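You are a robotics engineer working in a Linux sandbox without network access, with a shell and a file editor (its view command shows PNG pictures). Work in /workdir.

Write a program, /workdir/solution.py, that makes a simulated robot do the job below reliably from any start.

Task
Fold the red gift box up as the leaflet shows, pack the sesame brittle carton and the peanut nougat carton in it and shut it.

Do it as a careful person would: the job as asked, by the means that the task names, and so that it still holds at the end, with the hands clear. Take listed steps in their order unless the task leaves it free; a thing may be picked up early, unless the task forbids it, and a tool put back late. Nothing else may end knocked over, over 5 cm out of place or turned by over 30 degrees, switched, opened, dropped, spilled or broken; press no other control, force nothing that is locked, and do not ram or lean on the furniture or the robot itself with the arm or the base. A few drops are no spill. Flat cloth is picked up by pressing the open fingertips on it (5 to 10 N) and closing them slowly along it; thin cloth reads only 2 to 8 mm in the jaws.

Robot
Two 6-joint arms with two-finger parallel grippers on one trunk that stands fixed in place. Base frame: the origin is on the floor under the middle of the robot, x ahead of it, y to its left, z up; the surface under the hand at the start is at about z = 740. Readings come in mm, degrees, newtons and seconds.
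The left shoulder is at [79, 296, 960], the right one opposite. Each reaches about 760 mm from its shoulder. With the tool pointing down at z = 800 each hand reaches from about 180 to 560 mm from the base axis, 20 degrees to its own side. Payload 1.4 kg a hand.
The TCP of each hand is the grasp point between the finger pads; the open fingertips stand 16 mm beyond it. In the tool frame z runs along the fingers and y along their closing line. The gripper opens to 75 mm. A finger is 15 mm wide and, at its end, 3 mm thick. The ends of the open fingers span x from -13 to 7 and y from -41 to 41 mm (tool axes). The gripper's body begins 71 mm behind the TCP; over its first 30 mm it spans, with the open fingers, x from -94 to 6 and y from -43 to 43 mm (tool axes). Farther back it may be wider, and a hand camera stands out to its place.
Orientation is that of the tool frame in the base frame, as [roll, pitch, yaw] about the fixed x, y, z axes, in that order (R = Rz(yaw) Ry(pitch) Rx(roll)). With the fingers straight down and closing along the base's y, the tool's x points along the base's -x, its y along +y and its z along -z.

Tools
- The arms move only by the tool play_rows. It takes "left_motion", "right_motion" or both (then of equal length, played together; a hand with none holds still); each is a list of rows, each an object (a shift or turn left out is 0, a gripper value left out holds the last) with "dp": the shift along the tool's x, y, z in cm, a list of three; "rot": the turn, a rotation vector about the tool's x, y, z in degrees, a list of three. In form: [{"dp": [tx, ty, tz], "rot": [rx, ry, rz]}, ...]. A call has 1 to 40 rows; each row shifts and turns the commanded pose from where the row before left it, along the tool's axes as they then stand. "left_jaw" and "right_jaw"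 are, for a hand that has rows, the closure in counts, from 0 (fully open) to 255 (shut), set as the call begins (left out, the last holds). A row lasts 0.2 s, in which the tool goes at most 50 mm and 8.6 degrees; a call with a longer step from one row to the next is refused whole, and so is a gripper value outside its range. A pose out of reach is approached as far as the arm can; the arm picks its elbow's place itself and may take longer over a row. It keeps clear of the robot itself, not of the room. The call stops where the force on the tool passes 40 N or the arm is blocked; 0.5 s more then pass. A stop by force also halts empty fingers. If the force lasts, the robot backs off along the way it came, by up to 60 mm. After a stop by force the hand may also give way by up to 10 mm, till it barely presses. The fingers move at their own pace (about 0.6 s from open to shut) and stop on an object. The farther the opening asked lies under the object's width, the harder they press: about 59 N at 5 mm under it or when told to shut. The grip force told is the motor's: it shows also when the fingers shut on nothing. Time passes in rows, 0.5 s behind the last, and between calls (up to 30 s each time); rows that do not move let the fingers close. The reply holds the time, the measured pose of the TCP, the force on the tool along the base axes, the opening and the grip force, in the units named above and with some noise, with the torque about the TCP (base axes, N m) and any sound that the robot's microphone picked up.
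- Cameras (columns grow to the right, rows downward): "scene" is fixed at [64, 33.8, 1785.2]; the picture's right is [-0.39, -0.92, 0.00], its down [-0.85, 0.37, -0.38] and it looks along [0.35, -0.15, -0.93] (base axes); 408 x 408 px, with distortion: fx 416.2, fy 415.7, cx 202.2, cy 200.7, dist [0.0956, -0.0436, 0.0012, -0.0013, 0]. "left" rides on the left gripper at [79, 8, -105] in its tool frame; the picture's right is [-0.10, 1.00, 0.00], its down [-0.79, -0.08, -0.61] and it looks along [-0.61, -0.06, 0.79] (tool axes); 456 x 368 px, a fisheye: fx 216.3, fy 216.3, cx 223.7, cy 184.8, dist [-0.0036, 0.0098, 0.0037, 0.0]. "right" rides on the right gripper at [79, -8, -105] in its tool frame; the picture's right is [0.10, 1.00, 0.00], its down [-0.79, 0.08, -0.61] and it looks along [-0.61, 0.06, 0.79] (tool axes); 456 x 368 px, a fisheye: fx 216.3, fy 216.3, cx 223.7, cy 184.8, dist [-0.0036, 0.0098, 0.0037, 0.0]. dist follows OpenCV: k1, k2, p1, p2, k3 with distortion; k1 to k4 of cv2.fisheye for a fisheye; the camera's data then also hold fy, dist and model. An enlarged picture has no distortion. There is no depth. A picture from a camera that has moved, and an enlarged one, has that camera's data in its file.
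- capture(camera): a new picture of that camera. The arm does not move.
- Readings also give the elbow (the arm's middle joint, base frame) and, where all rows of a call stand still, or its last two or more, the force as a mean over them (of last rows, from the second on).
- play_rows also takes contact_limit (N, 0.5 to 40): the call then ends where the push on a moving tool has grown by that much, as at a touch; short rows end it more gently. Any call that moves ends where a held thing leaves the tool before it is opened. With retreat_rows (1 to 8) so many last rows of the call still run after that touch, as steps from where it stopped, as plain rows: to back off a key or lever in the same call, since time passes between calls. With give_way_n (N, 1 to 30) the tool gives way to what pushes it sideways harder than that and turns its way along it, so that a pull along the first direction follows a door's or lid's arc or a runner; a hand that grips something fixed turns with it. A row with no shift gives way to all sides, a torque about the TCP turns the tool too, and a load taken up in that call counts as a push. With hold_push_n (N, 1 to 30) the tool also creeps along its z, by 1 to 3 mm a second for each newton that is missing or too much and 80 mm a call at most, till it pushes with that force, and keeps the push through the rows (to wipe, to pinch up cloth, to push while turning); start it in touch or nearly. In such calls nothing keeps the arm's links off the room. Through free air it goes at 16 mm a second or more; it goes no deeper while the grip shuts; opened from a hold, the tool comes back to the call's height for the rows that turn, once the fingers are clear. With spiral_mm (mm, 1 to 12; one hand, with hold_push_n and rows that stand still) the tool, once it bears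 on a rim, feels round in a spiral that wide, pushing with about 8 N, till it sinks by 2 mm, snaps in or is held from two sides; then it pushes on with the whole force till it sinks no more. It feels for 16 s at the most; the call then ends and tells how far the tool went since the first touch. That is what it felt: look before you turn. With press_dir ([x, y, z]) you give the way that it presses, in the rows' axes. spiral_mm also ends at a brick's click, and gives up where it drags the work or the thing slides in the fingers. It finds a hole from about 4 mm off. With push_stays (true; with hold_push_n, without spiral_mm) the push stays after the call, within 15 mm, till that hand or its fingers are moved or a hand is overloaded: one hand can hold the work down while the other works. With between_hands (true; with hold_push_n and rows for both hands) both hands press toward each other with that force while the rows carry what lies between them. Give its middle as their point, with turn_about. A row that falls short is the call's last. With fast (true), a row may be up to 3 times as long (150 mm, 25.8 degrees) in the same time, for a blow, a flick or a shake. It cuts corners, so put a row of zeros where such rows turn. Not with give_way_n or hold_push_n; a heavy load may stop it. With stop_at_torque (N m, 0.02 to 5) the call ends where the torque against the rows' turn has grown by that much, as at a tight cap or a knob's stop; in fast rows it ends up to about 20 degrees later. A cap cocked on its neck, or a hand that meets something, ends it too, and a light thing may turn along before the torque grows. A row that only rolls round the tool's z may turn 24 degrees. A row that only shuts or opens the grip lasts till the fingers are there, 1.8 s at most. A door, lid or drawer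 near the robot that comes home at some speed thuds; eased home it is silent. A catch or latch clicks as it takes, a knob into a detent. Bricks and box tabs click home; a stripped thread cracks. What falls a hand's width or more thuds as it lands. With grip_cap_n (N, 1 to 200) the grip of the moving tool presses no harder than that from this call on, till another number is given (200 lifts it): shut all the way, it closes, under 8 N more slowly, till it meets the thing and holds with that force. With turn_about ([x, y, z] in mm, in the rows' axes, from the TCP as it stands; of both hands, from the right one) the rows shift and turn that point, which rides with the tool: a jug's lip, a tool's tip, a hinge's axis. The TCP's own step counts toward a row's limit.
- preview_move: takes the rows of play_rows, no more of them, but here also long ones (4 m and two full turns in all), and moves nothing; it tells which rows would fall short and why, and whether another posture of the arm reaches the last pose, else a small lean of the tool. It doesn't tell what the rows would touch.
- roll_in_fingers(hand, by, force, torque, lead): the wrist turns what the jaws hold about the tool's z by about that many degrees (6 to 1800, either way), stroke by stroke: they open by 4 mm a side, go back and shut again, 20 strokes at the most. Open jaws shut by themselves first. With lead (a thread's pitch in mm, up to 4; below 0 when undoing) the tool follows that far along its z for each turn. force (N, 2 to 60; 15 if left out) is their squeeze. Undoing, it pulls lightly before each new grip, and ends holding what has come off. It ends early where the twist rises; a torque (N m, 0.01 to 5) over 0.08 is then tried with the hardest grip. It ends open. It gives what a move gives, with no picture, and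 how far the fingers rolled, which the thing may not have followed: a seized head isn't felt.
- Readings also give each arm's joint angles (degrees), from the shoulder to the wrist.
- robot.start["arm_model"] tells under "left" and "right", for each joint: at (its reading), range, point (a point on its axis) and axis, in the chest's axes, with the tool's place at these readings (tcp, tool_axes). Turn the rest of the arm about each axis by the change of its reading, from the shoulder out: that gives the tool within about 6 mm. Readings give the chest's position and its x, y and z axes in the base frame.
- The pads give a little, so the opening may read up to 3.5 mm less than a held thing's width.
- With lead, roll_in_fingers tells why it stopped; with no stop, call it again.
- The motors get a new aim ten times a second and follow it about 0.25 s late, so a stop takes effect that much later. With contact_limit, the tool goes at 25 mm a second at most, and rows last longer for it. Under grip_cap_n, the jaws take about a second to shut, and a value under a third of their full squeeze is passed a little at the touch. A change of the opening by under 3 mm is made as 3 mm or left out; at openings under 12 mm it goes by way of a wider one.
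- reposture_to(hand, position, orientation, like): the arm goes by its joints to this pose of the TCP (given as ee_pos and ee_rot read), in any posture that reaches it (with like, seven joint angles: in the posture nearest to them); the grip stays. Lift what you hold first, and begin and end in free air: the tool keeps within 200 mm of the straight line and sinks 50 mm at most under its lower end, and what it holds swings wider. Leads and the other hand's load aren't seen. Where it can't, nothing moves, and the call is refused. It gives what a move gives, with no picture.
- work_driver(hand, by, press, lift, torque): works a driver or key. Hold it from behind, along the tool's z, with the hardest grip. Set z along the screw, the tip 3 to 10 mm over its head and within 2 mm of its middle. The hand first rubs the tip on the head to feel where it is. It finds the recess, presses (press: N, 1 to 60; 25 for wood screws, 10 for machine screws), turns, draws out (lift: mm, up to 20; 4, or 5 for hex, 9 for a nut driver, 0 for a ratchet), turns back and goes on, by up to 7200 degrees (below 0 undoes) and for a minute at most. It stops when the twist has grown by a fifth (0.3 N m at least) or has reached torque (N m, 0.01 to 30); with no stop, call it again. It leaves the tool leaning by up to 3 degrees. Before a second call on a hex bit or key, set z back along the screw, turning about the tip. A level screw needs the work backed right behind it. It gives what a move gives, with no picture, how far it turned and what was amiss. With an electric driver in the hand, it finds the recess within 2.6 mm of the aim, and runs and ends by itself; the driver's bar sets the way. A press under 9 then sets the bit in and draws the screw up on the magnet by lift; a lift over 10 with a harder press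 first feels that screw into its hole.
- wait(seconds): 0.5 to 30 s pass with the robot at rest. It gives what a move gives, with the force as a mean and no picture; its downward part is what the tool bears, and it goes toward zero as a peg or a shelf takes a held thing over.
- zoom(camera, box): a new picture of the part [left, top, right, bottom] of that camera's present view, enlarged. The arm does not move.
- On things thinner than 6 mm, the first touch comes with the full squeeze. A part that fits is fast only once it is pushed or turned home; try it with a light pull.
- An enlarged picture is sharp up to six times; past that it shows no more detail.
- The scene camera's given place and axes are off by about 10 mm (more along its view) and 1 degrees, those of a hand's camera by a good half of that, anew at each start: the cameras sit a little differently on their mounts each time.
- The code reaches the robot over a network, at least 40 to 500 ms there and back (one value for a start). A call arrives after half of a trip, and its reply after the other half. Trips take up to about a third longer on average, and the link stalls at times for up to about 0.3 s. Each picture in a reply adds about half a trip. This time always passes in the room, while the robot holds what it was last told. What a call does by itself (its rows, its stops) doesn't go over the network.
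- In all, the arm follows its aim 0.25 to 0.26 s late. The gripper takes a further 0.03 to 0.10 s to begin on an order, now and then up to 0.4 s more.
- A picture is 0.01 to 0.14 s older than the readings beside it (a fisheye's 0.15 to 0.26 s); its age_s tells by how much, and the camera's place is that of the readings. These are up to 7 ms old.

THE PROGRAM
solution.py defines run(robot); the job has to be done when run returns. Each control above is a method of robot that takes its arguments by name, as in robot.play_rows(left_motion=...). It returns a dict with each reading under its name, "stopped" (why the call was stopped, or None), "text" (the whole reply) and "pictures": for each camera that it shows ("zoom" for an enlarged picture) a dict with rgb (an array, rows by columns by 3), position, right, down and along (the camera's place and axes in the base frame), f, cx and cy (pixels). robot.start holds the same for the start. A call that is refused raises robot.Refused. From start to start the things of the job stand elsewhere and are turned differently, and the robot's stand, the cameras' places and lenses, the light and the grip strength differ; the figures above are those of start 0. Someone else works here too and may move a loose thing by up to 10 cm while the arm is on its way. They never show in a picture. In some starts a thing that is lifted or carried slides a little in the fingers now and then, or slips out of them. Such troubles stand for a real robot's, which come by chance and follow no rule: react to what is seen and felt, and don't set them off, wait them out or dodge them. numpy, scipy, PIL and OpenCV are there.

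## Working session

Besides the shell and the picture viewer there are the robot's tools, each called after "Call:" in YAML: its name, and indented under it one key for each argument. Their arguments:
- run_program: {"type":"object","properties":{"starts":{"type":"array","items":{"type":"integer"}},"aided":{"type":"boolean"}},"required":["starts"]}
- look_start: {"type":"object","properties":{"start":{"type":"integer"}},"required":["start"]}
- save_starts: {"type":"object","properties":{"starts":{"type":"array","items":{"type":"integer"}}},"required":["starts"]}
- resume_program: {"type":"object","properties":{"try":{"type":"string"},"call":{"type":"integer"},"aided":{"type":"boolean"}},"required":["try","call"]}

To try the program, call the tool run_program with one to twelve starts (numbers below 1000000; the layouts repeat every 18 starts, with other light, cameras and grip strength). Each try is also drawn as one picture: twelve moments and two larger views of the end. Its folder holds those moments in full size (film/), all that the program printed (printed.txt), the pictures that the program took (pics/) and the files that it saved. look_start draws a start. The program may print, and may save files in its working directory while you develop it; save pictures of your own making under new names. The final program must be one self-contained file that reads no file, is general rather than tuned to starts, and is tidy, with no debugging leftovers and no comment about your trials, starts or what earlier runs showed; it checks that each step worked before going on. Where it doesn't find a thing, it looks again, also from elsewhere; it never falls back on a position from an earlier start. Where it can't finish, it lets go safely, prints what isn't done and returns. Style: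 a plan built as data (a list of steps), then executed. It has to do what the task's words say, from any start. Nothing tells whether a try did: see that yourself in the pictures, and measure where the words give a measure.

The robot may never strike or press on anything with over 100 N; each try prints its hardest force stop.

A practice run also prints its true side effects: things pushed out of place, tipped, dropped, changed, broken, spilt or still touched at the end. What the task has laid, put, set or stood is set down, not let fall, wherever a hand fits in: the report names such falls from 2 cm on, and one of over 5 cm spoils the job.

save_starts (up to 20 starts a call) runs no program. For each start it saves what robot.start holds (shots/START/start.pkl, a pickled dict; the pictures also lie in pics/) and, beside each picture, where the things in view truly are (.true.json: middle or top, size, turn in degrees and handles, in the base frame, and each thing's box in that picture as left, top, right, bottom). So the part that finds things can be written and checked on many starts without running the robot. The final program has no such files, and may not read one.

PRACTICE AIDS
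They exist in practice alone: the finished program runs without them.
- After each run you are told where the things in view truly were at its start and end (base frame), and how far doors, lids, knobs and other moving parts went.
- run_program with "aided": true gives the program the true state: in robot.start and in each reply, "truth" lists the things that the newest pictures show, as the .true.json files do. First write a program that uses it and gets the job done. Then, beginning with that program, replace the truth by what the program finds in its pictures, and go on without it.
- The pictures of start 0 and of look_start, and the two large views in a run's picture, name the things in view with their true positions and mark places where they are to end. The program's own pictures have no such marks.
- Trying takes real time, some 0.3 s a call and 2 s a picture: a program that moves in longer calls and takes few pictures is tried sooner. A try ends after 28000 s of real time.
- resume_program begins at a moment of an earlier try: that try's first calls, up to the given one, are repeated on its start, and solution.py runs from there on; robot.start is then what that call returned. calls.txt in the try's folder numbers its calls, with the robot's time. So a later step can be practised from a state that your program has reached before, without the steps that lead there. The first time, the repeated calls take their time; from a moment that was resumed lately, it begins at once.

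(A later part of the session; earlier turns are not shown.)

```bash
cd /workdir; ls; wc -l src/*; ls dev; ls runs | tail -8
```

```text
build.py
dev
lg.sh
mont.py
pics
rect.py
runs
shots
show_truth.py
solution.py
src
src_v1
start0
sub.py
   61 src/a_head.py
  128 src/b_blank.py
  149 src/c_view.py
   82 src/d_arm.py
  133 src/e_belief.py
  202 src/f_rig.py
  147 src/g_find.py
  149 src/h_pose.py
  363 src/i_bench.py
  307 src/j_job.py
   66 src/y_plan.py
    8 src/z_run.py
 1795 total
armfit.py
armfit2.py
armfit3.py
armfit4.py
bound.pkl
chk.py
clear.py
col.py
dev.py
dry.py
dry2.sh
e1.py
e2.py
e3.py
e4.py
e5.py
e6.py
e7.py
e8.py
e9.py
f1.py
f2.py
f3.py
f4.py
f5.py
f6.py
fitbody.py
fitbody2.py
fitbody3.py
g1.py
g2.py
g3.py
g4.py
g5.py
g6.py
g7.py
g8.py
h1.py
h2.py
h3.py
h4.py
h5.py
harness.py
i1.py
i2.py
i3.py
i4.py
i5.py
i6.py
j1.py
j2.py
j3.py
j4.py
k1.py
kin.py
lib0.py
lib1.py
ot.py
pl.py
plan.py
prev.py
probe.py
runs.sh
s1.py
s2.py
t_find.py
t_find2.py
topv.py
vis.py
vt.py
056_start3
057_start3
058_start3
059_start1
059_start14
060_start1
060_start14
061_start1
```

```bash
cd /workdir; cat src/a_head.py src/b_blank.py src/c_view.py
```

```text
"""Folds the red gift box from its flat blank, packs the two cartons and shuts the lid.

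Lengths are in mm and angles in degrees. The box frame has its origin in the middle of the box's floor,
on the table, with y toward the lid and z up.
"""
from collections import namedtuple
from functools import cached_property, partial

import cv2
import numpy as np
from scipy.spatial.transform import Rotation

HANDS = ('left', 'right')
TABLE = 740.0
UP = np.array([0.0, 0.0, 1.0])


class Setback(Exception):
    """Something did not go as planned; the step may be tried again."""


def vec(*parts):
    return np.hstack(parts).astype(float)


def unit(v):
    return v / (np.linalg.norm(v, axis=-1, keepdims=True) + 1e-12)


def turn(axis, degrees):
    x, y, z = axis
    k = np.array([[0, -z, y], [z, 0, -x], [-y, x, 0]])
    a = np.radians(degrees)
    return np.eye(3) + np.sin(a) * k + (1 - np.cos(a)) * k @ k


def matrix(rotvec):
    return turn(unit(np.asarray(rotvec, float)), np.linalg.norm(rotvec))


def rotvec(rot):
    return np.degrees(Rotation.from_matrix(rot).as_rotvec())


def wrap(angle, period=360):
    return (angle + period / 2) % period - period / 2


def cos(degrees):
    return np.cos(np.radians(degrees))


def sin(degrees):
    return np.sin(np.radians(degrees))


def tool(heading, lean_x=0.0, lean_y=0.0):
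    """Fingers down with the camera toward heading, then the wrist leaned toward x and y."""
    return matrix([-lean_y, lean_x, 0]) @ turn(UP, heading) @ np.diag([1.0, -1.0, -1.0])


# ---------------------------------------------------------------- the blank

CARD = 1.6


def blank_panels():
    """name: (parent, point on its crease, axis of its crease, outline), on the flat blank."""
    def rect(x0, x1, y0, y1):
        return [(x0, y0), (x1, y0), (x1, y1), (x0, y1)]

    def mirrored(points, sx, sy=1):
        return [(sx * x, sy * y) for x, y in points]

    ear = [(76, 55.9), (121, 55.9), (124.9, 59.8), (124.9, 94), (100.4, 108.3), (76, 110)]
    wing = [(70, 113.2), (77, 114.2), (86, 118), (94.4, 124.2), (103, 133.2), (119.7, 157.5), (119.7, 194), (70, 211.8)]
    tuck = [(66, 216.4), (66, 247.5), (64.2, 255.6), (59.3, 262.8), (52.3, 267.6), (44, 269.3)]
    inner = [(141, -51.2), (197, -48.2), (197, 48.2), (141, 51.2)]
    panels = {'floor': (None, None, None, rect(-78, 78, -53.5, 53.5)),
              'front': ('floor', (0, -53.5), (-1, 0), rect(-76, 76, -111.8, -53.5)),
              'back': ('floor', (0, 53.5), (1, 0), rect(-76, 76, 53.5, 111.6)),
              'lid': ('back', (0, 111.6), (1, 0), rect(-70.3, 70.3, 111.6, 216.4)),
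              'tuck': ('lid', (0, 216.4), (1, 0), tuck + mirrored(tuck[::-1], -1))}
    for side, s in (('left', -1), ('right', 1)):
        axis = (0, -s)
        panels[side + ' outer'] = ('floor', (s * 78, 0), axis, mirrored(rect(78, 136.2, -54.3, 54.3), s))
        panels[side + ' top'] = (side + ' outer', (s * 136.2, 0), axis, mirrored(rect(136.2, 141, -51.3, 51.3), s))
        panels[side + ' inner'] = (side + ' top', (s * 141, 0), axis, mirrored(inner, s))
        panels[side + ' front ear'] = ('front', (s * 76, 0), axis, mirrored(ear, s, -1))
        panels[side + ' back ear'] = ('back', (s * 76, 0), axis, mirrored(ear, s))
        panels[side + ' wing'] = ('lid', (s * 70, 0), axis, mirrored(wing, s))
    return panels


def anticlockwise(points):
    p = np.array(points, float)
    q = np.roll(p, -1, 0)
    return p if (p[:, 0] * q[:, 1] - p[:, 1] * q[:, 0]).sum() > 0 else p[::-1]


def within(outline, points):
    """Which points lie within a convex outline that runs anticlockwise."""
    side = np.roll(outline, -1, 0) - outline
    out = np.c_[side[:, 1], -side[:, 0]]
    return (points @ out.T - (outline * out).sum(1)).max(1) <= 0


PANELS = blank_panels()
NAMES = list(PANELS)
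FOLDS = NAMES[1:]
OUTLINES = [anticlockwise(PANELS[name][3]) for name in NAMES]


def carried_by():
    """1 where the panel (row) moves with the fold (column)."""
    table = np.zeros((len(NAMES), len(FOLDS)))
    for row, name in enumerate(NAMES):
        while name != 'floor':
            table[row, FOLDS.index(name)] = 1
            name = PANELS[name][0]
    return table


def edge_samples(gap=4.0):
    """Rows of panel number, place and direction along all straight edges of the blank."""
    rows = []
    for i, outline in enumerate(OUTLINES):
        for a, b in zip(outline, np.roll(outline, -1, 0)):
            length, d = np.linalg.norm(b - a), unit(b - a)
            count = max(1, int((length - 3) / gap))
            for u in (np.arange(count) + 0.5) / count:
                p = a + d * (1.5 + u * (length - 3))
                notch = NAMES[i] == 'front' and p[1] < -111 and abs(p[0]) < 13
                tab = abs(p[0]) > 196 and 16 < abs(p[1]) < 41
                if not notch and not tab:
                    rows.append((i, *p, *d))
    return np.array(rows)


def ring(corners, gap=16.0):
    """An outline with points at most gap apart, so that it bends with a lens."""
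    return np.vstack([np.linspace(a, b, int(np.linalg.norm(b - a) / gap) + 1, endpoint=False)
                      for a, b in zip(corners, np.roll(corners, -1, 0))])


CARRIED = carried_by()
EDGES = edge_samples()
RINGS = [ring(outline) for outline in OUTLINES]


class Shape:
    """The blank in the box frame with its creases at the given angles."""

    def __init__(self, angles):
        self.rot, self.shift, self.pivot, self.axis = [np.eye(3)], [np.zeros(3)], [], []
        for name, angle in zip(FOLDS, angles):
            parent, at, axis, _ = PANELS[name]
            rot, shift = self.rot[NAMES.index(parent)], self.shift[NAMES.index(parent)]
            at, axis = vec(at, CARD / 2), vec(axis, 0)
            fold = turn(axis, angle)
            self.rot.append(rot @ fold)
            self.shift.append(shift + rot @ (at - fold @ at))
            self.pivot.append(shift + rot @ at)
            self.axis.append(rot @ axis)
        self.rot, self.shift, self.pivot, self.axis = map(np.array, (self.rot, self.shift, self.pivot, self.axis))

    def place(self, name, point):
        """Where a point of the flat blank has got to with its panel."""
        i = NAMES.index(name)
        return self.rot[i] @ vec(point) + self.shift[i]

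    def normal(self, name):
        """The way that a panel's inner face looks."""
        return self.rot[NAMES.index(name)][:, 2]

    def rings(self):
        return [points @ rot[:, :2].T + shift + rot[:, 2] * CARD / 2
                for points, rot, shift in zip(RINGS, self.rot, self.shift)]

    def first_hit(self, origin, rays):
        """How far along each ray the nearest panel is (inf for none)."""
        best = np.full(len(rays), np.inf)
        for outline, rot, shift in zip(OUTLINES, self.rot, self.shift):
            o, d = (origin - shift) @ rot, rays @ rot
            far = (CARD / 2 - o[2]) / np.where(np.abs(d[:, 2]) < 1e-9, 1e-9, d[:, 2])
            best = np.where(within(outline, o[:2] + far[:, None] * d[:, :2]) & (far > 0) & (far < best), far, best)
        return best


# ---------------------------------------------------------------- pictures

class View:
    """A picture with its lens and the camera's place and axes (right, down, along)."""

    def __init__(self, picture):
        self.rgb = picture['rgb']
        self.place = np.array(picture['position'], float)
        self.rot = matrix(rotvec(np.array([picture['right'], picture['down'], picture['along']], float).T))
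        self.focal = np.array([picture['f'], picture.get('fy', picture['f'])])
        self.centre = np.array([picture['cx'], picture['cy']])
        self.fisheye = picture.get('model') == 'fisheye'
        self.dist = picture.get('dist')
        r, g, b = cv2.GaussianBlur(self.rgb.astype('f4'), (0, 0), 0.6).transpose(2, 0, 1)
        self.red = (r - np.maximum(g, b)) / (r + g + 12) - np.maximum(0, (g - b) / (r + 12) - 0.12)
        self.red_step = r - 1.17 * g
        dark = (np.maximum(r, np.maximum(g, b)) < 0.5 * np.percentile(r, 85)) & (self.red < 0.14)
        self.dark = cv2.dilate(cv2.morphologyEx(dark.astype('u1'), cv2.MORPH_OPEN, np.ones((3, 3))), np.ones((5, 5)))

    @cached_property
    def colours(self):
        """Which pixels show the table, the box, each carton, other coloured things and glare."""
        rgb = cv2.GaussianBlur(self.rgb.astype('f4'), (0, 0), 0.7) + 1
        r, g, b = rgb.transpose(2, 0, 1)
        wood = (g > 0.72 * r) & (g < 1.06 * r) & (b > 0.55 * g) & (b < 0.92 * g) & (r > 70)
        r, g, b = (rgb / (np.median(rgb[wood], 0) if wood.any() else 150)).transpose(2, 0, 1)
        top, low = np.maximum(r, np.maximum(g, b)), np.minimum(r, np.minimum(g, b))
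        return {'table': (top - low < 0.11 * top) & (top > 0.5) & (top < 1.25),
                'box': self.red > 0.18,
                'sesame brittle': (np.minimum(r, g) - b > 0.24 * top) & (np.abs(r - g) < 0.2 * top) & (top > 0.35),
                'peanut nougat': (g - r > 0.23 * top) & (b > 1.08 * g) & (b < 1.6 * g) & (b - r > 0.22),
                'other': ((g - np.maximum(r, b) > 0.1 * top) | (b > 1.7 * g) & (b - g > 0.25)) & (top > 0.35),
                'glare': top > 1.15}

    def evidence(self, thing):
        """1 where a pixel speaks for the thing, -1 where it speaks against it, 0 where the thing may be hidden."""
        colours = self.colours
        if thing == 'box':
            rest = -1.0 * (~(colours['sesame brittle'] | colours['peanut nougat']) & (self.dark == 0))
        else:
            rest = np.where(colours['table'] | colours['box'] | colours['other'], -1, 0.4 * colours['glare'])
        return np.where(colours[thing], 1, rest).astype('f4')

    def covered(self, evidence, rings):
        """The sum of the evidence within the pictures of these outlines, and the number of pixels that it rests on."""
        mask = np.zeros(evidence.shape, 'u1')
        pixels = np.round(self.project(np.vstack(rings)) * 8).astype('i4')
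        for outline in np.split(pixels, np.cumsum([len(points) for points in rings])[:-1]):
            cv2.fillPoly(mask, [outline], 1, shift=3)
        values = evidence[mask.view(bool)]
        return values.sum(), np.count_nonzero(values)

    def on_level(self, pixels, height):
        """The points of a level plane that these pixels show."""
        rays = self.rays(pixels)
        return self.place + rays * (height - self.place[2]) / np.minimum(rays[..., 2:], -0.05)

    def lens(self, x):
        """Pixels of points given in the camera's own axes."""
        k = self.dist
        if self.fisheye:
            r = np.hypot(x[..., 0], x[..., 1]) + 1e-9
            t = np.arctan2(r, x[..., 2])
            u = x[..., :2] * (t * np.polyval([k[3], k[2], k[1], k[0], 1], np.minimum(t, 1.4) ** 2) / r)[..., None]
        else:
            u = x[..., :2] / np.maximum(x[..., 2:], 1e-3)
        return u * self.focal + self.centre

    def project(self, points):
        return self.lens((points - self.place) @ self.rot)

    def rays(self, pixels):
        want = (np.asarray(pixels, float) - self.centre) / self.focal
        u = want.copy()
        for _ in range(5):
            if self.fisheye:
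                t = np.linalg.norm(u, axis=-1, keepdims=True) + 1e-9
                x = np.concatenate([u / t * np.sin(t), np.cos(t)], -1)
            else:
                x = np.concatenate([u, np.ones_like(u[..., :1])], -1)
            u = u + want - (self.lens(x) - self.centre) / self.focal
        return unit(x) @ self.rot.T

    def shows(self, pixels):
        height, width = self.rgb.shape[:2]
        framed = (pixels > 3).all(-1) & (pixels < [width - 4, height - 4]).all(-1)
        return framed & (np.linalg.norm(pixels - self.centre, axis=-1) < 228)


def sample(image, pixels):
    flat = pixels.reshape(-1, pixels.shape[-2], 2).astype('f4')
    values = cv2.remap(image, flat[..., 0], flat[..., 1], cv2.INTER_LINEAR, borderMode=cv2.BORDER_REPLICATE)
    return values.reshape(pixels.shape[:-1] + image.shape[2:])


def outline_points(view, shape):
    """Points of the blank's edges that show against the background: place, panel, pixel and outward normal."""
    panel = EDGES[:, 0].astype(int)
    rot, shift = shape.rot[panel], shape.shift[panel]
    from_inside = np.einsum('ni,ni->n', view.place - shift, rot[:, :, 2]) > CARD / 2
    points = np.einsum('nij,nj->ni', rot, np.c_[EDGES[:, 1:3], from_inside * CARD]) + shift
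    pixels = view.project(points)
    along = view.project(points + np.einsum('nij,nj->ni', rot[:, :, :2], EDGES[:, 3:5])) - pixels
    normals = unit(np.c_[-along[:, 1], along[:, 0]]) * np.where(from_inside, 1, -1)[:, None]
    keep = np.flatnonzero(view.shows(pixels) & ((points - view.place) @ view.rot[:, 2] > 5))
    for off in (1.5, 4, -2.5):
        if len(keep):
            hit = np.isfinite(shape.first_hit(view.place, view.rays(pixels[keep] + off * normals[keep])))
            keep = keep[hit == (off < 0)]
    if len(keep):
        keep = keep[sample(view.dark, pixels[keep]) == 0]
    weight = np.minimum(1, np.linalg.norm(along[keep], axis=1) * 4 / 3)
    return points[keep], panel[keep], pixels[keep], normals[keep], weight


def find_edges(view, pixels, normals, reach):
    """How far along each normal, within its reach, the picture goes from red to not red (nan where it does not)."""
    span = np.ceil(reach.max()) + 3
    steps = np.arange(-span, span + 0.1, 0.5)
    at = pixels[:, None] + steps[None, :, None] * normals[:, None]
    red, level = np.clip(sample(view.red, at), 0.1, 0.3), sample(view.red_step, at)
    offs, at = steps[6:-6], at[:, 6:-6]
    fall = (level[:, 5:-7] - level[:, 7:-5]) / np.maximum(level[:, 1:-11], 8)
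    good = red[:, :-12] + red[:, 2:-10] - red[:, 10:-2] - red[:, 12:] > 0.22
    good &= view.shows(at) & (sample(view.dark, at) == 0) & (np.abs(offs) <= reach[:, None])
    best = np.argmax(np.where(good, np.minimum(fall, 0.5) - 0.4 * np.abs(offs) / (reach[:, None] + 4), -9), 1)
    rows = np.arange(len(best))
    near = np.clip(best[:, None] + np.arange(-3, 4), 0, len(offs) - 1)
    weight = np.clip(fall[rows[:, None], near], 0, None) ** 2 + 1e-9
    return np.where(good[rows, best], (weight * offs[near]).sum(1) / weight.sum(1), np.nan)


def finger_end(view, outward):
    """The pixel of the dark finger's very end in an enlarged picture; outward is the way that it points."""
    level = cv2.GaussianBlur(view.rgb[..., 0].astype('f4'), (0, 0), 1.0)
    dark = level < 0.6 * np.percentile(level, 3) + 0.4 * np.percentile(level, 45)
    count, labels, stats, _ = cv2.connectedComponentsWithStats(dark.astype('u1'))
    rooted = [i for i in range(1, count) if (labels[-1] == i).any() and not (labels[0] == i).any()]
    if not rooted:
        return None
    pixels = np.argwhere(labels == max(rooted, key=lambda i: stats[i, cv2.CC_STAT_AREA]))[:, ::-1]
    ahead = pixels @ outward
    end = pixels[ahead > ahead.max() - view.focal[0] / 120]
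    end = end.mean(0) + (ahead.max() - (end @ outward).mean()) * outward
    radius = view.focal[0] / 12
    filled = (np.linalg.norm(pixels - end, axis=1) < radius).sum() / (np.pi * radius ** 2)
    return end if 0.12 < filled < 0.24 else None
```

```bash
cd /workdir; cat src/d_arm.py src/e_belief.py src/f_rig.py
```

```text
# ---------------------------------------------------------------- the arms

TIP = np.array([1.0, 0.0, 16.0])                            # end of the shut fingers, in the tool frame
STIFFNESS = np.radians([80, 80, 80, 10, 10, 10]) * 1000     # N mm for each degree that a joint trails
STICTION = np.array([0.28, 0.85, 0.45, 0.52, 0.57, 0.42])   # degrees by which a moving joint trails
BACKLASH = np.array([0.18, 0.05, 0.03, 0.08, 0.06, 0.04])
SAG = np.array([0.0, 0.054, 0.138, 0.2, 0.6, 0.0]) / 1000   # degrees unseen by the motor, for each N mm
# What a start changes: joint offsets, shift and tilt of the arm's base, shift and tilt of the camera.
ARM_ERROR = vec(np.zeros(9), -0.15, -0.9, np.zeros(7))
ARM_SPREAD = vec(1, 1, 1, 4, 1.5, 2.5, [15] * 3, 0.3, 0.3, 0.1, [8] * 3, [0.6] * 3)


class Arm:
    """One arm's kinematics, as its motors read them and as they truly are."""
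    JOINTS = [0, 1, 3, 4, 5, 6]

    def __init__(self, model, chest, axes):
        axes = np.array(axes, float).T
        self.zero = np.array(model['at'])[self.JOINTS]
        self.limits = np.array(model['range'])[self.JOINTS] + [1.0, -1.0]
        self.points = np.array(model['point'])[self.JOINTS] @ axes.T + chest
        self.axes = unit(np.array(model['axis'])[self.JOINTS] @ axes.T)
        self.tcp = axes @ model['tcp'] + chest
        self.tcp_rot = matrix(rotvec(axes @ np.array(model['tool_axes']).T))
        self.error = ARM_ERROR.copy()

    def chain(self, q):
        """The tool's place and axes, and a point and the axis of each joint."""
        rot, shift, points, axes = np.eye(3), np.zeros(3), [], []
        for axis, point, angle in zip(self.axes, self.points, q - self.zero):
            points.append(rot @ point + shift)
            axes.append(rot @ axis)
            step = turn(axis, angle)
            rot, shift = rot @ step, shift + rot @ (point - step @ point)
        return rot @ self.tcp + shift, rot @ self.tcp_rot, np.array(points), np.array(axes)

    def sag(self, q):
        p, rot, points, axes = self.chain(q)
        masses = [((points[1] + points[2]) / 2, 1.3, 2), ((points[2] + points[3]) / 2, 1.0, 3), (points[4], 0.45, 4),
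                  (points[5], 0.4, 5), (p + rot @ vec(-22, 0, -111), 0.85, 6)]
        torque = np.zeros(6)
        for centre, mass, joints in masses:
            torque[:joints] -= 9.81 * mass * np.cross(axes[:joints], centre - points[:joints])[:, 2]
        return SAG * torque

    def base(self):
        rot = matrix(self.error[9:12])
        return rot, self.points[0] - rot @ self.points[0] + self.error[6:9]

    def true_chain(self, q, lead=0.0):
        """Like chain, but in truth, for readings q of joints that last moved the way of lead."""
        p, rot, points, axes = self.chain(q + self.error[:6] + self.sag(q) - BACKLASH * lead)
        tilt, shift = self.base()
        return tilt @ p + shift, tilt @ rot, points @ tilt.T + shift, axes @ tilt.T

    def solve(self, p, rot, point, q):
        """The readings, searched from q, at which a point of the tool truly is at p and the tool has these axes.

        Also returns whether the pose is reached; at a joint's limit the axes may be a little off.
        """
        tilt, shift = self.base()
        p, rot, bias = tilt.T @ (p - shift), tilt.T @ rot, self.error[:6] + self.sag(q)
        for lever in [200] * 25 + [15] * 10:
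            at, now, points, axes = self.chain(q + bias)
            at = at + now @ point
            miss = vec(p - at, lever * np.radians(rotvec(rot @ now.T)))
            jac = np.vstack([np.cross(axes, at - points).T, lever * axes.T])
            free = np.ones(6, bool)
            for _ in range(2):
                step = np.linalg.solve((jac * free).T @ (jac * free) + lever / 8 * np.eye(6), (jac * free).T @ miss)
                free &= np.where(step > 0, q < self.limits[:, 1], q > self.limits[:, 0])
            q = np.clip(q + np.degrees(step * min(1, 0.4 / (np.abs(step).max() + 1e-9))), *self.limits.T)
            if np.abs(miss).max() < 0.05:
                break
        reached = np.linalg.norm(miss[:3]) < 2 and np.degrees(np.linalg.norm(miss[3:]) / lever) < 12
        return np.clip(q + bias - self.error[:6] - self.sag(q), *self.limits.T), reached

    def room(self, q):
        """Degrees to the nearest joint limit."""
        return np.minimum(q - self.limits[:, 0], self.limits[:, 1] - q).min()


# ---------------------------------------------------------------- what the pictures have shown so far

class Belief:
    """A Kalman filter over the errors of the arms and cameras, the box's place and the angle of each crease."""
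    ARM = {'left': slice(0, 18), 'right': slice(18, 36)}
    BOX, ANGLES, BLANK = slice(36, 39), slice(39, None), slice(36, None)

    def __init__(self, arms):
        self.arms = arms
        self.mean = vec(ARM_ERROR, ARM_ERROR, np.zeros(3 + len(FOLDS)))
        self.cov = np.diag(vec(ARM_SPREAD, ARM_SPREAD, 50, 50, 20, [0.3] * len(FOLDS)) ** 2)
        for hand in HANDS:
            arms[hand].error = self.mean[self.ARM[hand]]

    @property
    def pose(self):
        return self.mean[self.BOX].copy()

    @property
    def origin(self):
        return vec(self.mean[self.BOX][:2], TABLE)

    @property
    def yaw(self):
        return self.mean[self.BOX][2]

    @property
    def shape(self):
        return Shape(self.mean[self.ANGLES])

    def angle(self, fold):
        return self.mean[self.ANGLES][FOLDS.index(fold)]

    def to_box(self, point):
        return (point - self.origin) @ turn(UP, self.yaw)

    def assume(self, fold, angle, spread):
        """Forgets a crease's angle and takes this one."""
        i = self.ANGLES.start + FOLDS.index(fold)
        self.cov[i, :] = self.cov[:, i] = 0
        self.mean[i], self.cov[i, i] = angle, spread ** 2

    def loosen(self, mm):
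        """The box may have slid by about so much, and the creases that are bent may have crept."""
        bent = np.abs(self.mean[self.ANGLES]) > 3
        self.cov[self.BLANK, self.BLANK] += np.diag(vec(mm, mm, mm / 2.5, 1.2 * bent)) ** 2

    def camera(self, shot):
        """A shot's camera in the room: place, axes, and how these shift and turn with the state."""
        jac = np.zeros((6, len(self.mean)))
        arm = self.arms[shot.camera]
        p, rot, points, axes = arm.true_chain(shot.q, shot.lead)
        given = rot @ shot.mount[1]
        place = p + rot @ shot.mount[0] + given @ arm.error[12:15]
        part = jac[:, self.ARM[shot.camera]]
        part[:3, :6], part[3:, :6] = np.radians(np.cross(axes, place - points)).T, axes.T
        part[:3, 6:9] = part[3:, 9:12] = np.eye(3)
        part[:3, 9:12] = np.radians(np.cross(np.eye(3), place - points[0])).T
        part[:3, 12:15] = part[3:, 15:18] = given
        return place, given @ matrix(arm.error[15:18]), jac

    def put_in_room(self, shots):
        for shot in shots:
            shot.place, shot.rot, _ = self.camera(shot)

    def set_view(self, shot, local=np.zeros(6)):
        """Puts the shot's camera into the box frame and tells how it moves there with the state."""
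        place, rot, jac = self.camera(shot)
        jac[:2, self.BOX.start:self.BOX.start + 2] = -np.eye(2)
        jac[:, self.BOX.start + 2] = -vec(np.radians(np.cross(UP, place - self.origin)), UP)
        back = turn(UP, -self.yaw)
        shot.place, shot.rot = self.to_box(place) + local[:3], matrix(local[3:]) @ back @ rot
        return np.vstack([back @ jac[:3], back @ jac[3:]])

    def fit(self, shot):
        """Lays the blank's outline on the picture's and learns from it; returns the share of it that matched."""
        size = len(self.mean)
        before = vec(self.mean, np.zeros(6))
        prior = np.diag(vec(np.zeros(size), [shot.play] * 3, [shot.play / 4] * 3) ** 2)
        prior[:size, :size] = self.cov
        firmness = np.linalg.inv(prior)
        state, share = before.copy(), 0.0
        for widen in (3, 2.5, 1.8, 1.2, 0.7, 0.4, 0.2, 0.1):
            moves = np.c_[self.set_view(shot, state[size:]), np.eye(6)]
            shape = self.shape
            points, panel, pixels, normals, weight = outline_points(shot, shape)
            if len(points) < 10:
                share = 0.0
                break
            pull = np.stack([((shot.project(points + 0.1 * e) - pixels) * normals).sum(1) * 10 for e in np.eye(3)], 1)
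            jac = -np.c_[pull, np.radians(np.cross(points - shot.place, pull))] @ moves
            swing = np.cross(shape.axis[None], points[:, None] - shape.pivot[None])
            jac[:, self.ANGLES.start:size] = np.radians(np.einsum('nkj,nj->nk', swing, pull)) * CARRIED[panel]
            reach = np.minimum(widen * np.sqrt(((jac @ prior) * jac).sum(1)), 12 * widen) + 2.5
            miss = find_edges(shot, pixels, normals, reach)
            found = np.isfinite(miss)
            miss, step = np.where(found, miss, 0), np.zeros(len(state))
            for scale in (2, 3, 4, 5, 5):
                trust = found * weight / ((1 + ((miss - jac @ step) * scale / reach) ** 2) * (0.6 + reach / 6)) ** 2
                gained = firmness + jac.T @ (jac * trust[:, None])
                step = np.linalg.solve(gained, jac.T @ (trust * miss) - firmness @ (state - before))
            state += step
            self.mean[:] = state[:size]
            share = np.mean(found & (np.abs(miss - jac @ step) < 1))
        if share < 0.45:
            self.mean[:] = before[:size]
            self.set_view(shot)
        else:
            self.set_view(shot, state[size:])
            self.cov = np.linalg.inv(gained)[:size, :size]
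        return share

    def finger_ray(self, shot, point):
        """The way from a hand's camera to a point of its tool, in the camera's axes."""
        error = self.arms[shot.camera].error
        return unit(((point - shot.mount[0]) @ shot.mount[1] - error[12:15]) @ matrix(error[15:18]))

    def learn_finger(self, shot, point, pixel):
        """Learns from where a known point of the tool shows in its own camera."""
        columns = np.arange(12, 18) + self.ARM[shot.camera].start
        before = self.mean.copy()
        for _ in range(3):
            expected = shot.lens(self.finger_ray(shot, point))
            jac = np.zeros((2, len(self.mean)))
            for i in columns:
                self.mean[i] += 0.01
                jac[:, i] = (shot.lens(self.finger_ray(shot, point)) - expected) / 0.01
                self.mean[i] -= 0.01
            gain = self.cov @ jac.T @ np.linalg.inv(jac @ self.cov @ jac.T + (shot.focal[0] / 800) ** 2 * np.eye(2))
            self.mean[:] = before + gain @ (pixel - expected + jac @ (self.mean - before))
        self.cov -= gain @ jac @ self.cov


# ---------------------------------------------------------------- moving and looking

FINGER_END = np.array([6.0, 2.0, 15.5])      # as the hand's camera sees it; y counts from the finger's inner face


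def aim(at, heading, lean=(0, 0), force=(0, 0, 0), point=TIP):
    """A waypoint: the tool's point is at this place and pushes with this force, the tool standing as tool() says."""
    return vec(at, heading, lean, force, point)


def aim_axes(at, rot, force=(0, 0, 0), point=TIP):
    """Like aim, for a tool whose axes are given."""
    back = -rot[:, 2]
    lean = unit(back[:2]) * np.degrees(np.arccos(np.clip(back[2], -1, 1)))
    upright = matrix([lean[1], -lean[0], 0]) @ rot
    return aim(at, np.degrees(np.arctan2(upright[1, 0], upright[0, 0])), lean, force, point)


def lowest(heading, lean=(0, 0), opening=0.0):
    """The point of the fingers' ends that comes down on the table first."""
    down = np.clip(-tool(heading, *lean)[2] * 20, -1, 1)
    return TIP + [5 * down[0], (2 + opening / 2) * down[1], 0]


def shifted(waypoint, x=0.0, y=0.0, z=0.0):
    return waypoint + vec(x, y, z, np.zeros(9))


def pushing(waypoint, force):
    return vec(waypoint[:6], force, waypoint[9:])


def backed_off(waypoint, mm):
    """The waypoint drawn back along the fingers, with no push."""
    return pushing(shifted(waypoint, *-mm * tool(*waypoint[3:6])[:, 2]), np.zeros(3))


def in_room(hand, waypoint, frame):
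    """A waypoint written for the right hand in a frame [x, y, yaw] on the table; the left takes its mirror image."""
    if hand == 'left':
        waypoint = waypoint * [-1, 1, 1, -1, -1, 1, -1, 1, 1, 1, -1, 1] + 180 * np.eye(12)[3]
    spin = turn(UP, frame[2])
    at, heading, lean, force, point = np.split(waypoint, [3, 4, 6, 9])
    return aim(spin @ at + vec(frame[:2], TABLE), heading + frame[2], spin[:2, :2] @ lean, spin @ force, point)


class Rig:
    """The robot, moved along waypoints of its fingertips' true places."""

    def __init__(self, robot):
        self.robot, self.reading = robot, robot.start
        chest, axes = np.array(self.reading['chest position']), self.reading['chest axes']
        self.arms = {hand: Arm(self.reading['arm_model'][hand], chest, axes) for hand in HANDS}
        self.belief = Belief(self.arms)
        self.sent, self.planned, self.force, self.lead, self.mount = {}, {}, {}, {}, {}
        self.astray = set()         # hands that the robot may aim elsewhere than they were sent
        for hand in HANDS:
            self.take_over(hand)
            view, (p, rot) = View(self.reading['pictures'][hand]), self.sent[hand]
            self.mount[hand] = (view.place - p) @ rot, rot.T @ view.rot

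    def call(self, control, **arguments):
        reply = getattr(self.robot, control)(**arguments)
        if 'clock' in reply:
            self.reading = reply
        return reply

    def joints(self, hand):
        return np.array(self.reading[hand + '_joint angles'])[Arm.JOINTS]

    def take_over(self, hand):
        """Goes on from where the hand is read to be."""
        rot = Rotation.from_euler('xyz', self.reading[hand + '_ee_rot'], degrees=True).as_matrix()
        self.sent[hand] = np.array(self.reading[hand + '_ee_pos'], float), rot
        self.planned[hand], self.force[hand], self.lead[hand] = self.joints(hand), np.zeros(3), np.zeros(6)

    def start_afresh(self, hand):
        """Makes the robot's aim for a hand and ours the same again, which a move that falls short puts apart."""
        self.take_over(hand)
        try:
            self.call('reposture_to', hand=hand, position=self.reading[hand + '_ee_pos'],
                      orientation=self.reading[hand + '_ee_rot'], like=self.reading[hand + '_joint angles'])
            self.astray.discard(hand)
        except self.robot.Refused as refusal:
            print(f'the {hand} hand was not set afresh ({refusal})')

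    def opening(self, hand):
        return self.reading[hand + '_opening']

    def felt(self, hand, point=TIP):
        """Where a point of the tool truly is in the box frame, mirrored for the left hand as its waypoints are."""
        side = 1 if hand == 'right' else -1
        p, rot, _, _ = self.arms[hand].true_chain(self.joints(hand), self.lead[hand])
        return self.belief.to_box(p + rot @ (point * [1, side, 1])) * [side, 1, 1]

    def natural(self, hand, at):
        """The heading at which this hand's wrist is not rolled."""
        x, y = self.arms[hand].points[0][:2] - at[:2]
        return np.degrees(np.arctan2(y, x)) % 360

    def present(self, hand, point=TIP):
        """The waypoint, in the room, that the hand was last sent to."""
        p, rot, _, _ = self.arms[hand].true_chain(self.planned[hand])
        return aim_axes(p + rot @ point, rot, self.force[hand], point)

    def posture(self, hand, waypoint, near=None):
        near = vec(30, 30, 90, 50, 90, 0) if near is None else near
        return self.arms[hand].solve(waypoint[:3], tool(*waypoint[3:6]), waypoint[9:], near)

    def reaches(self, hand, waypoints):
        postures = (self.posture(hand, waypoint) for waypoint in waypoints)
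        return all(reached and self.arms[hand].room(q) > 4 for q, reached in postures)

    def row(self, hand, waypoint, roughly):
        """The row that brings the hand to a waypoint, allowing for its soft and sticking joints."""
        arm = self.arms[hand]
        q, reached = self.posture(hand, waypoint, self.planned[hand])
        if not reached and not roughly:
            raise Setback(f'the {hand} hand cannot reach {np.round(waypoint[:6])}')
        self.lead[hand] = np.clip(self.lead[hand] + (q - self.planned[hand]) / 0.1, -1, 1)
        self.planned[hand], self.force[hand] = q, waypoint[6:9]
        p, rot, points, axes = arm.chain(q)
        torque = np.cross(axes, p + rot @ waypoint[9:] - points) @ waypoint[6:9]
        q = q + torque / STIFFNESS + (STICTION + BACKLASH) * self.lead[hand]
        p, rot, _, _ = arm.chain(np.clip(q, *arm.limits.T))
        (last_p, last_rot), self.sent[hand] = self.sent[hand], (p, rot)
        return {'dp': ((p - last_p) @ last_rot / 10).tolist(), 'rot': rotvec(last_rot.T @ rot).tolist()}

    def move(self, paths, speed=120, rest=0, jaws=None, roughly=False, **options):
        """Moves each hand of paths through its waypoints (in the room), the hands keeping step.

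        With roughly, poses that the joints do not allow are approached as nearly as they do.
        """
        plans = {hand: [self.present(hand, path[0][9:])] + [w.copy() for w in path] for hand, path in paths.items()}
        stages = max(map(len, plans.values()))
        for hand, plan in plans.items():
            plan += [plan[-1]] * (stages - len(plan))
            for w in plan:
                w[3] = self.natural(hand, w) + wrap(w[3] - self.natural(hand, w))
        kept = [dict(d) for d in (self.sent, self.planned, self.force, self.lead)]
        rows = {hand: [] for hand in plans}
        try:
            for k in range(1, stages):
                changes = [np.split(plan[k] - plan[k - 1], [3, 6, 9]) for plan in plans.values()]
                count = max(max(np.linalg.norm(shift) * 5 / speed, 1,
                                np.linalg.norm(spin) / min(5, speed / 8) + np.linalg.norm(force) / 2)
                            for shift, spin, force, _ in changes)
                for t in np.linspace(0, 1, int(np.ceil(count)) + 1)[1:]:
                    for hand, plan in plans.items():
                        rows[hand].append(self.row(hand, plan[k - 1] + t * (plan[k] - plan[k - 1]), roughly))
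        except Setback:
            self.sent, self.planned, self.force, self.lead = kept
            raise
        for hand, opening in (jaws or {}).items():
            options[hand + '_jaw'] = int(round(255 * (1 - opening / 75)))
        total = len(next(iter(rows.values()))) + rest
        for first in range(0, total, 40):
            motions = {hand + '_motion': (r + [{}] * rest)[first:first + 40] for hand, r in rows.items()}
            try:
                reply = self.call('play_rows', **motions, **options)
            except self.robot.Refused as refusal:
                reply = {'stopped': f'refused: {refusal}'}
            if reply['stopped'] or 'out of reach' in reply['text']:
                for hand in HANDS:
                    self.take_over(hand) if reply['stopped'] else self.start_afresh(hand)
                self.astray.update(HANDS)
                raise Setback(f'a move fell short ({reply["stopped"] or "out of reach"})')

    def go(self, paths, frame=None, **options):
        """Like move, with waypoints as in_room takes them; the frame is the box's unless given."""
        frame = self.belief.pose if frame is None else frame
        self.move({hand: [in_room(hand, w, frame) for w in path] for hand, path in paths.items()}, **options)

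    def jaws(self, openings, **options):
        self.move({hand: [self.present(hand)] for hand in openings}, jaws=openings, rest=4, **options)

    def shot(self, camera, box=None):
        """A new picture, or an enlarged part of one, with what is needed to place its camera."""
        if box is None:
            shot = View(self.call('capture', camera=camera)['pictures'][camera])
        else:
            shot = View(self.call('zoom', camera=camera, box=[int(v) for v in box])['pictures']['zoom'])
        shot.camera, shot.mount = camera, self.mount[camera]
        shot.q, shot.lead = self.joints(camera), self.lead[camera]
        shot.play = 0.5 + 0.15 * np.linalg.norm(self.force[camera])
        return shot

    def learn_fingers(self, hand, whole):
        """Finds the ends of the open fingers in their camera; returns how many it found."""
        found = 0
        for side in (-1, 1):
            point = (FINGER_END + [0, self.opening(hand) / 2, 0]) * [1, side, 1]
            middle = whole.lens(self.belief.finger_ray(whole, point))
            close = self.shot(hand, vec(middle - [38, 34], middle + [38, 34]))
            ends = [close.lens(self.belief.finger_ray(close, point + [ahead, 0, 0])) for ahead in (0, 1)]
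            pixel = finger_end(close, unit(ends[1] - ends[0]))
            if pixel is not None and np.linalg.norm(pixel - ends[0]) < close.focal[0] / 7:
                self.belief.learn_finger(close, point, pixel)
                found += 1
        return found
```

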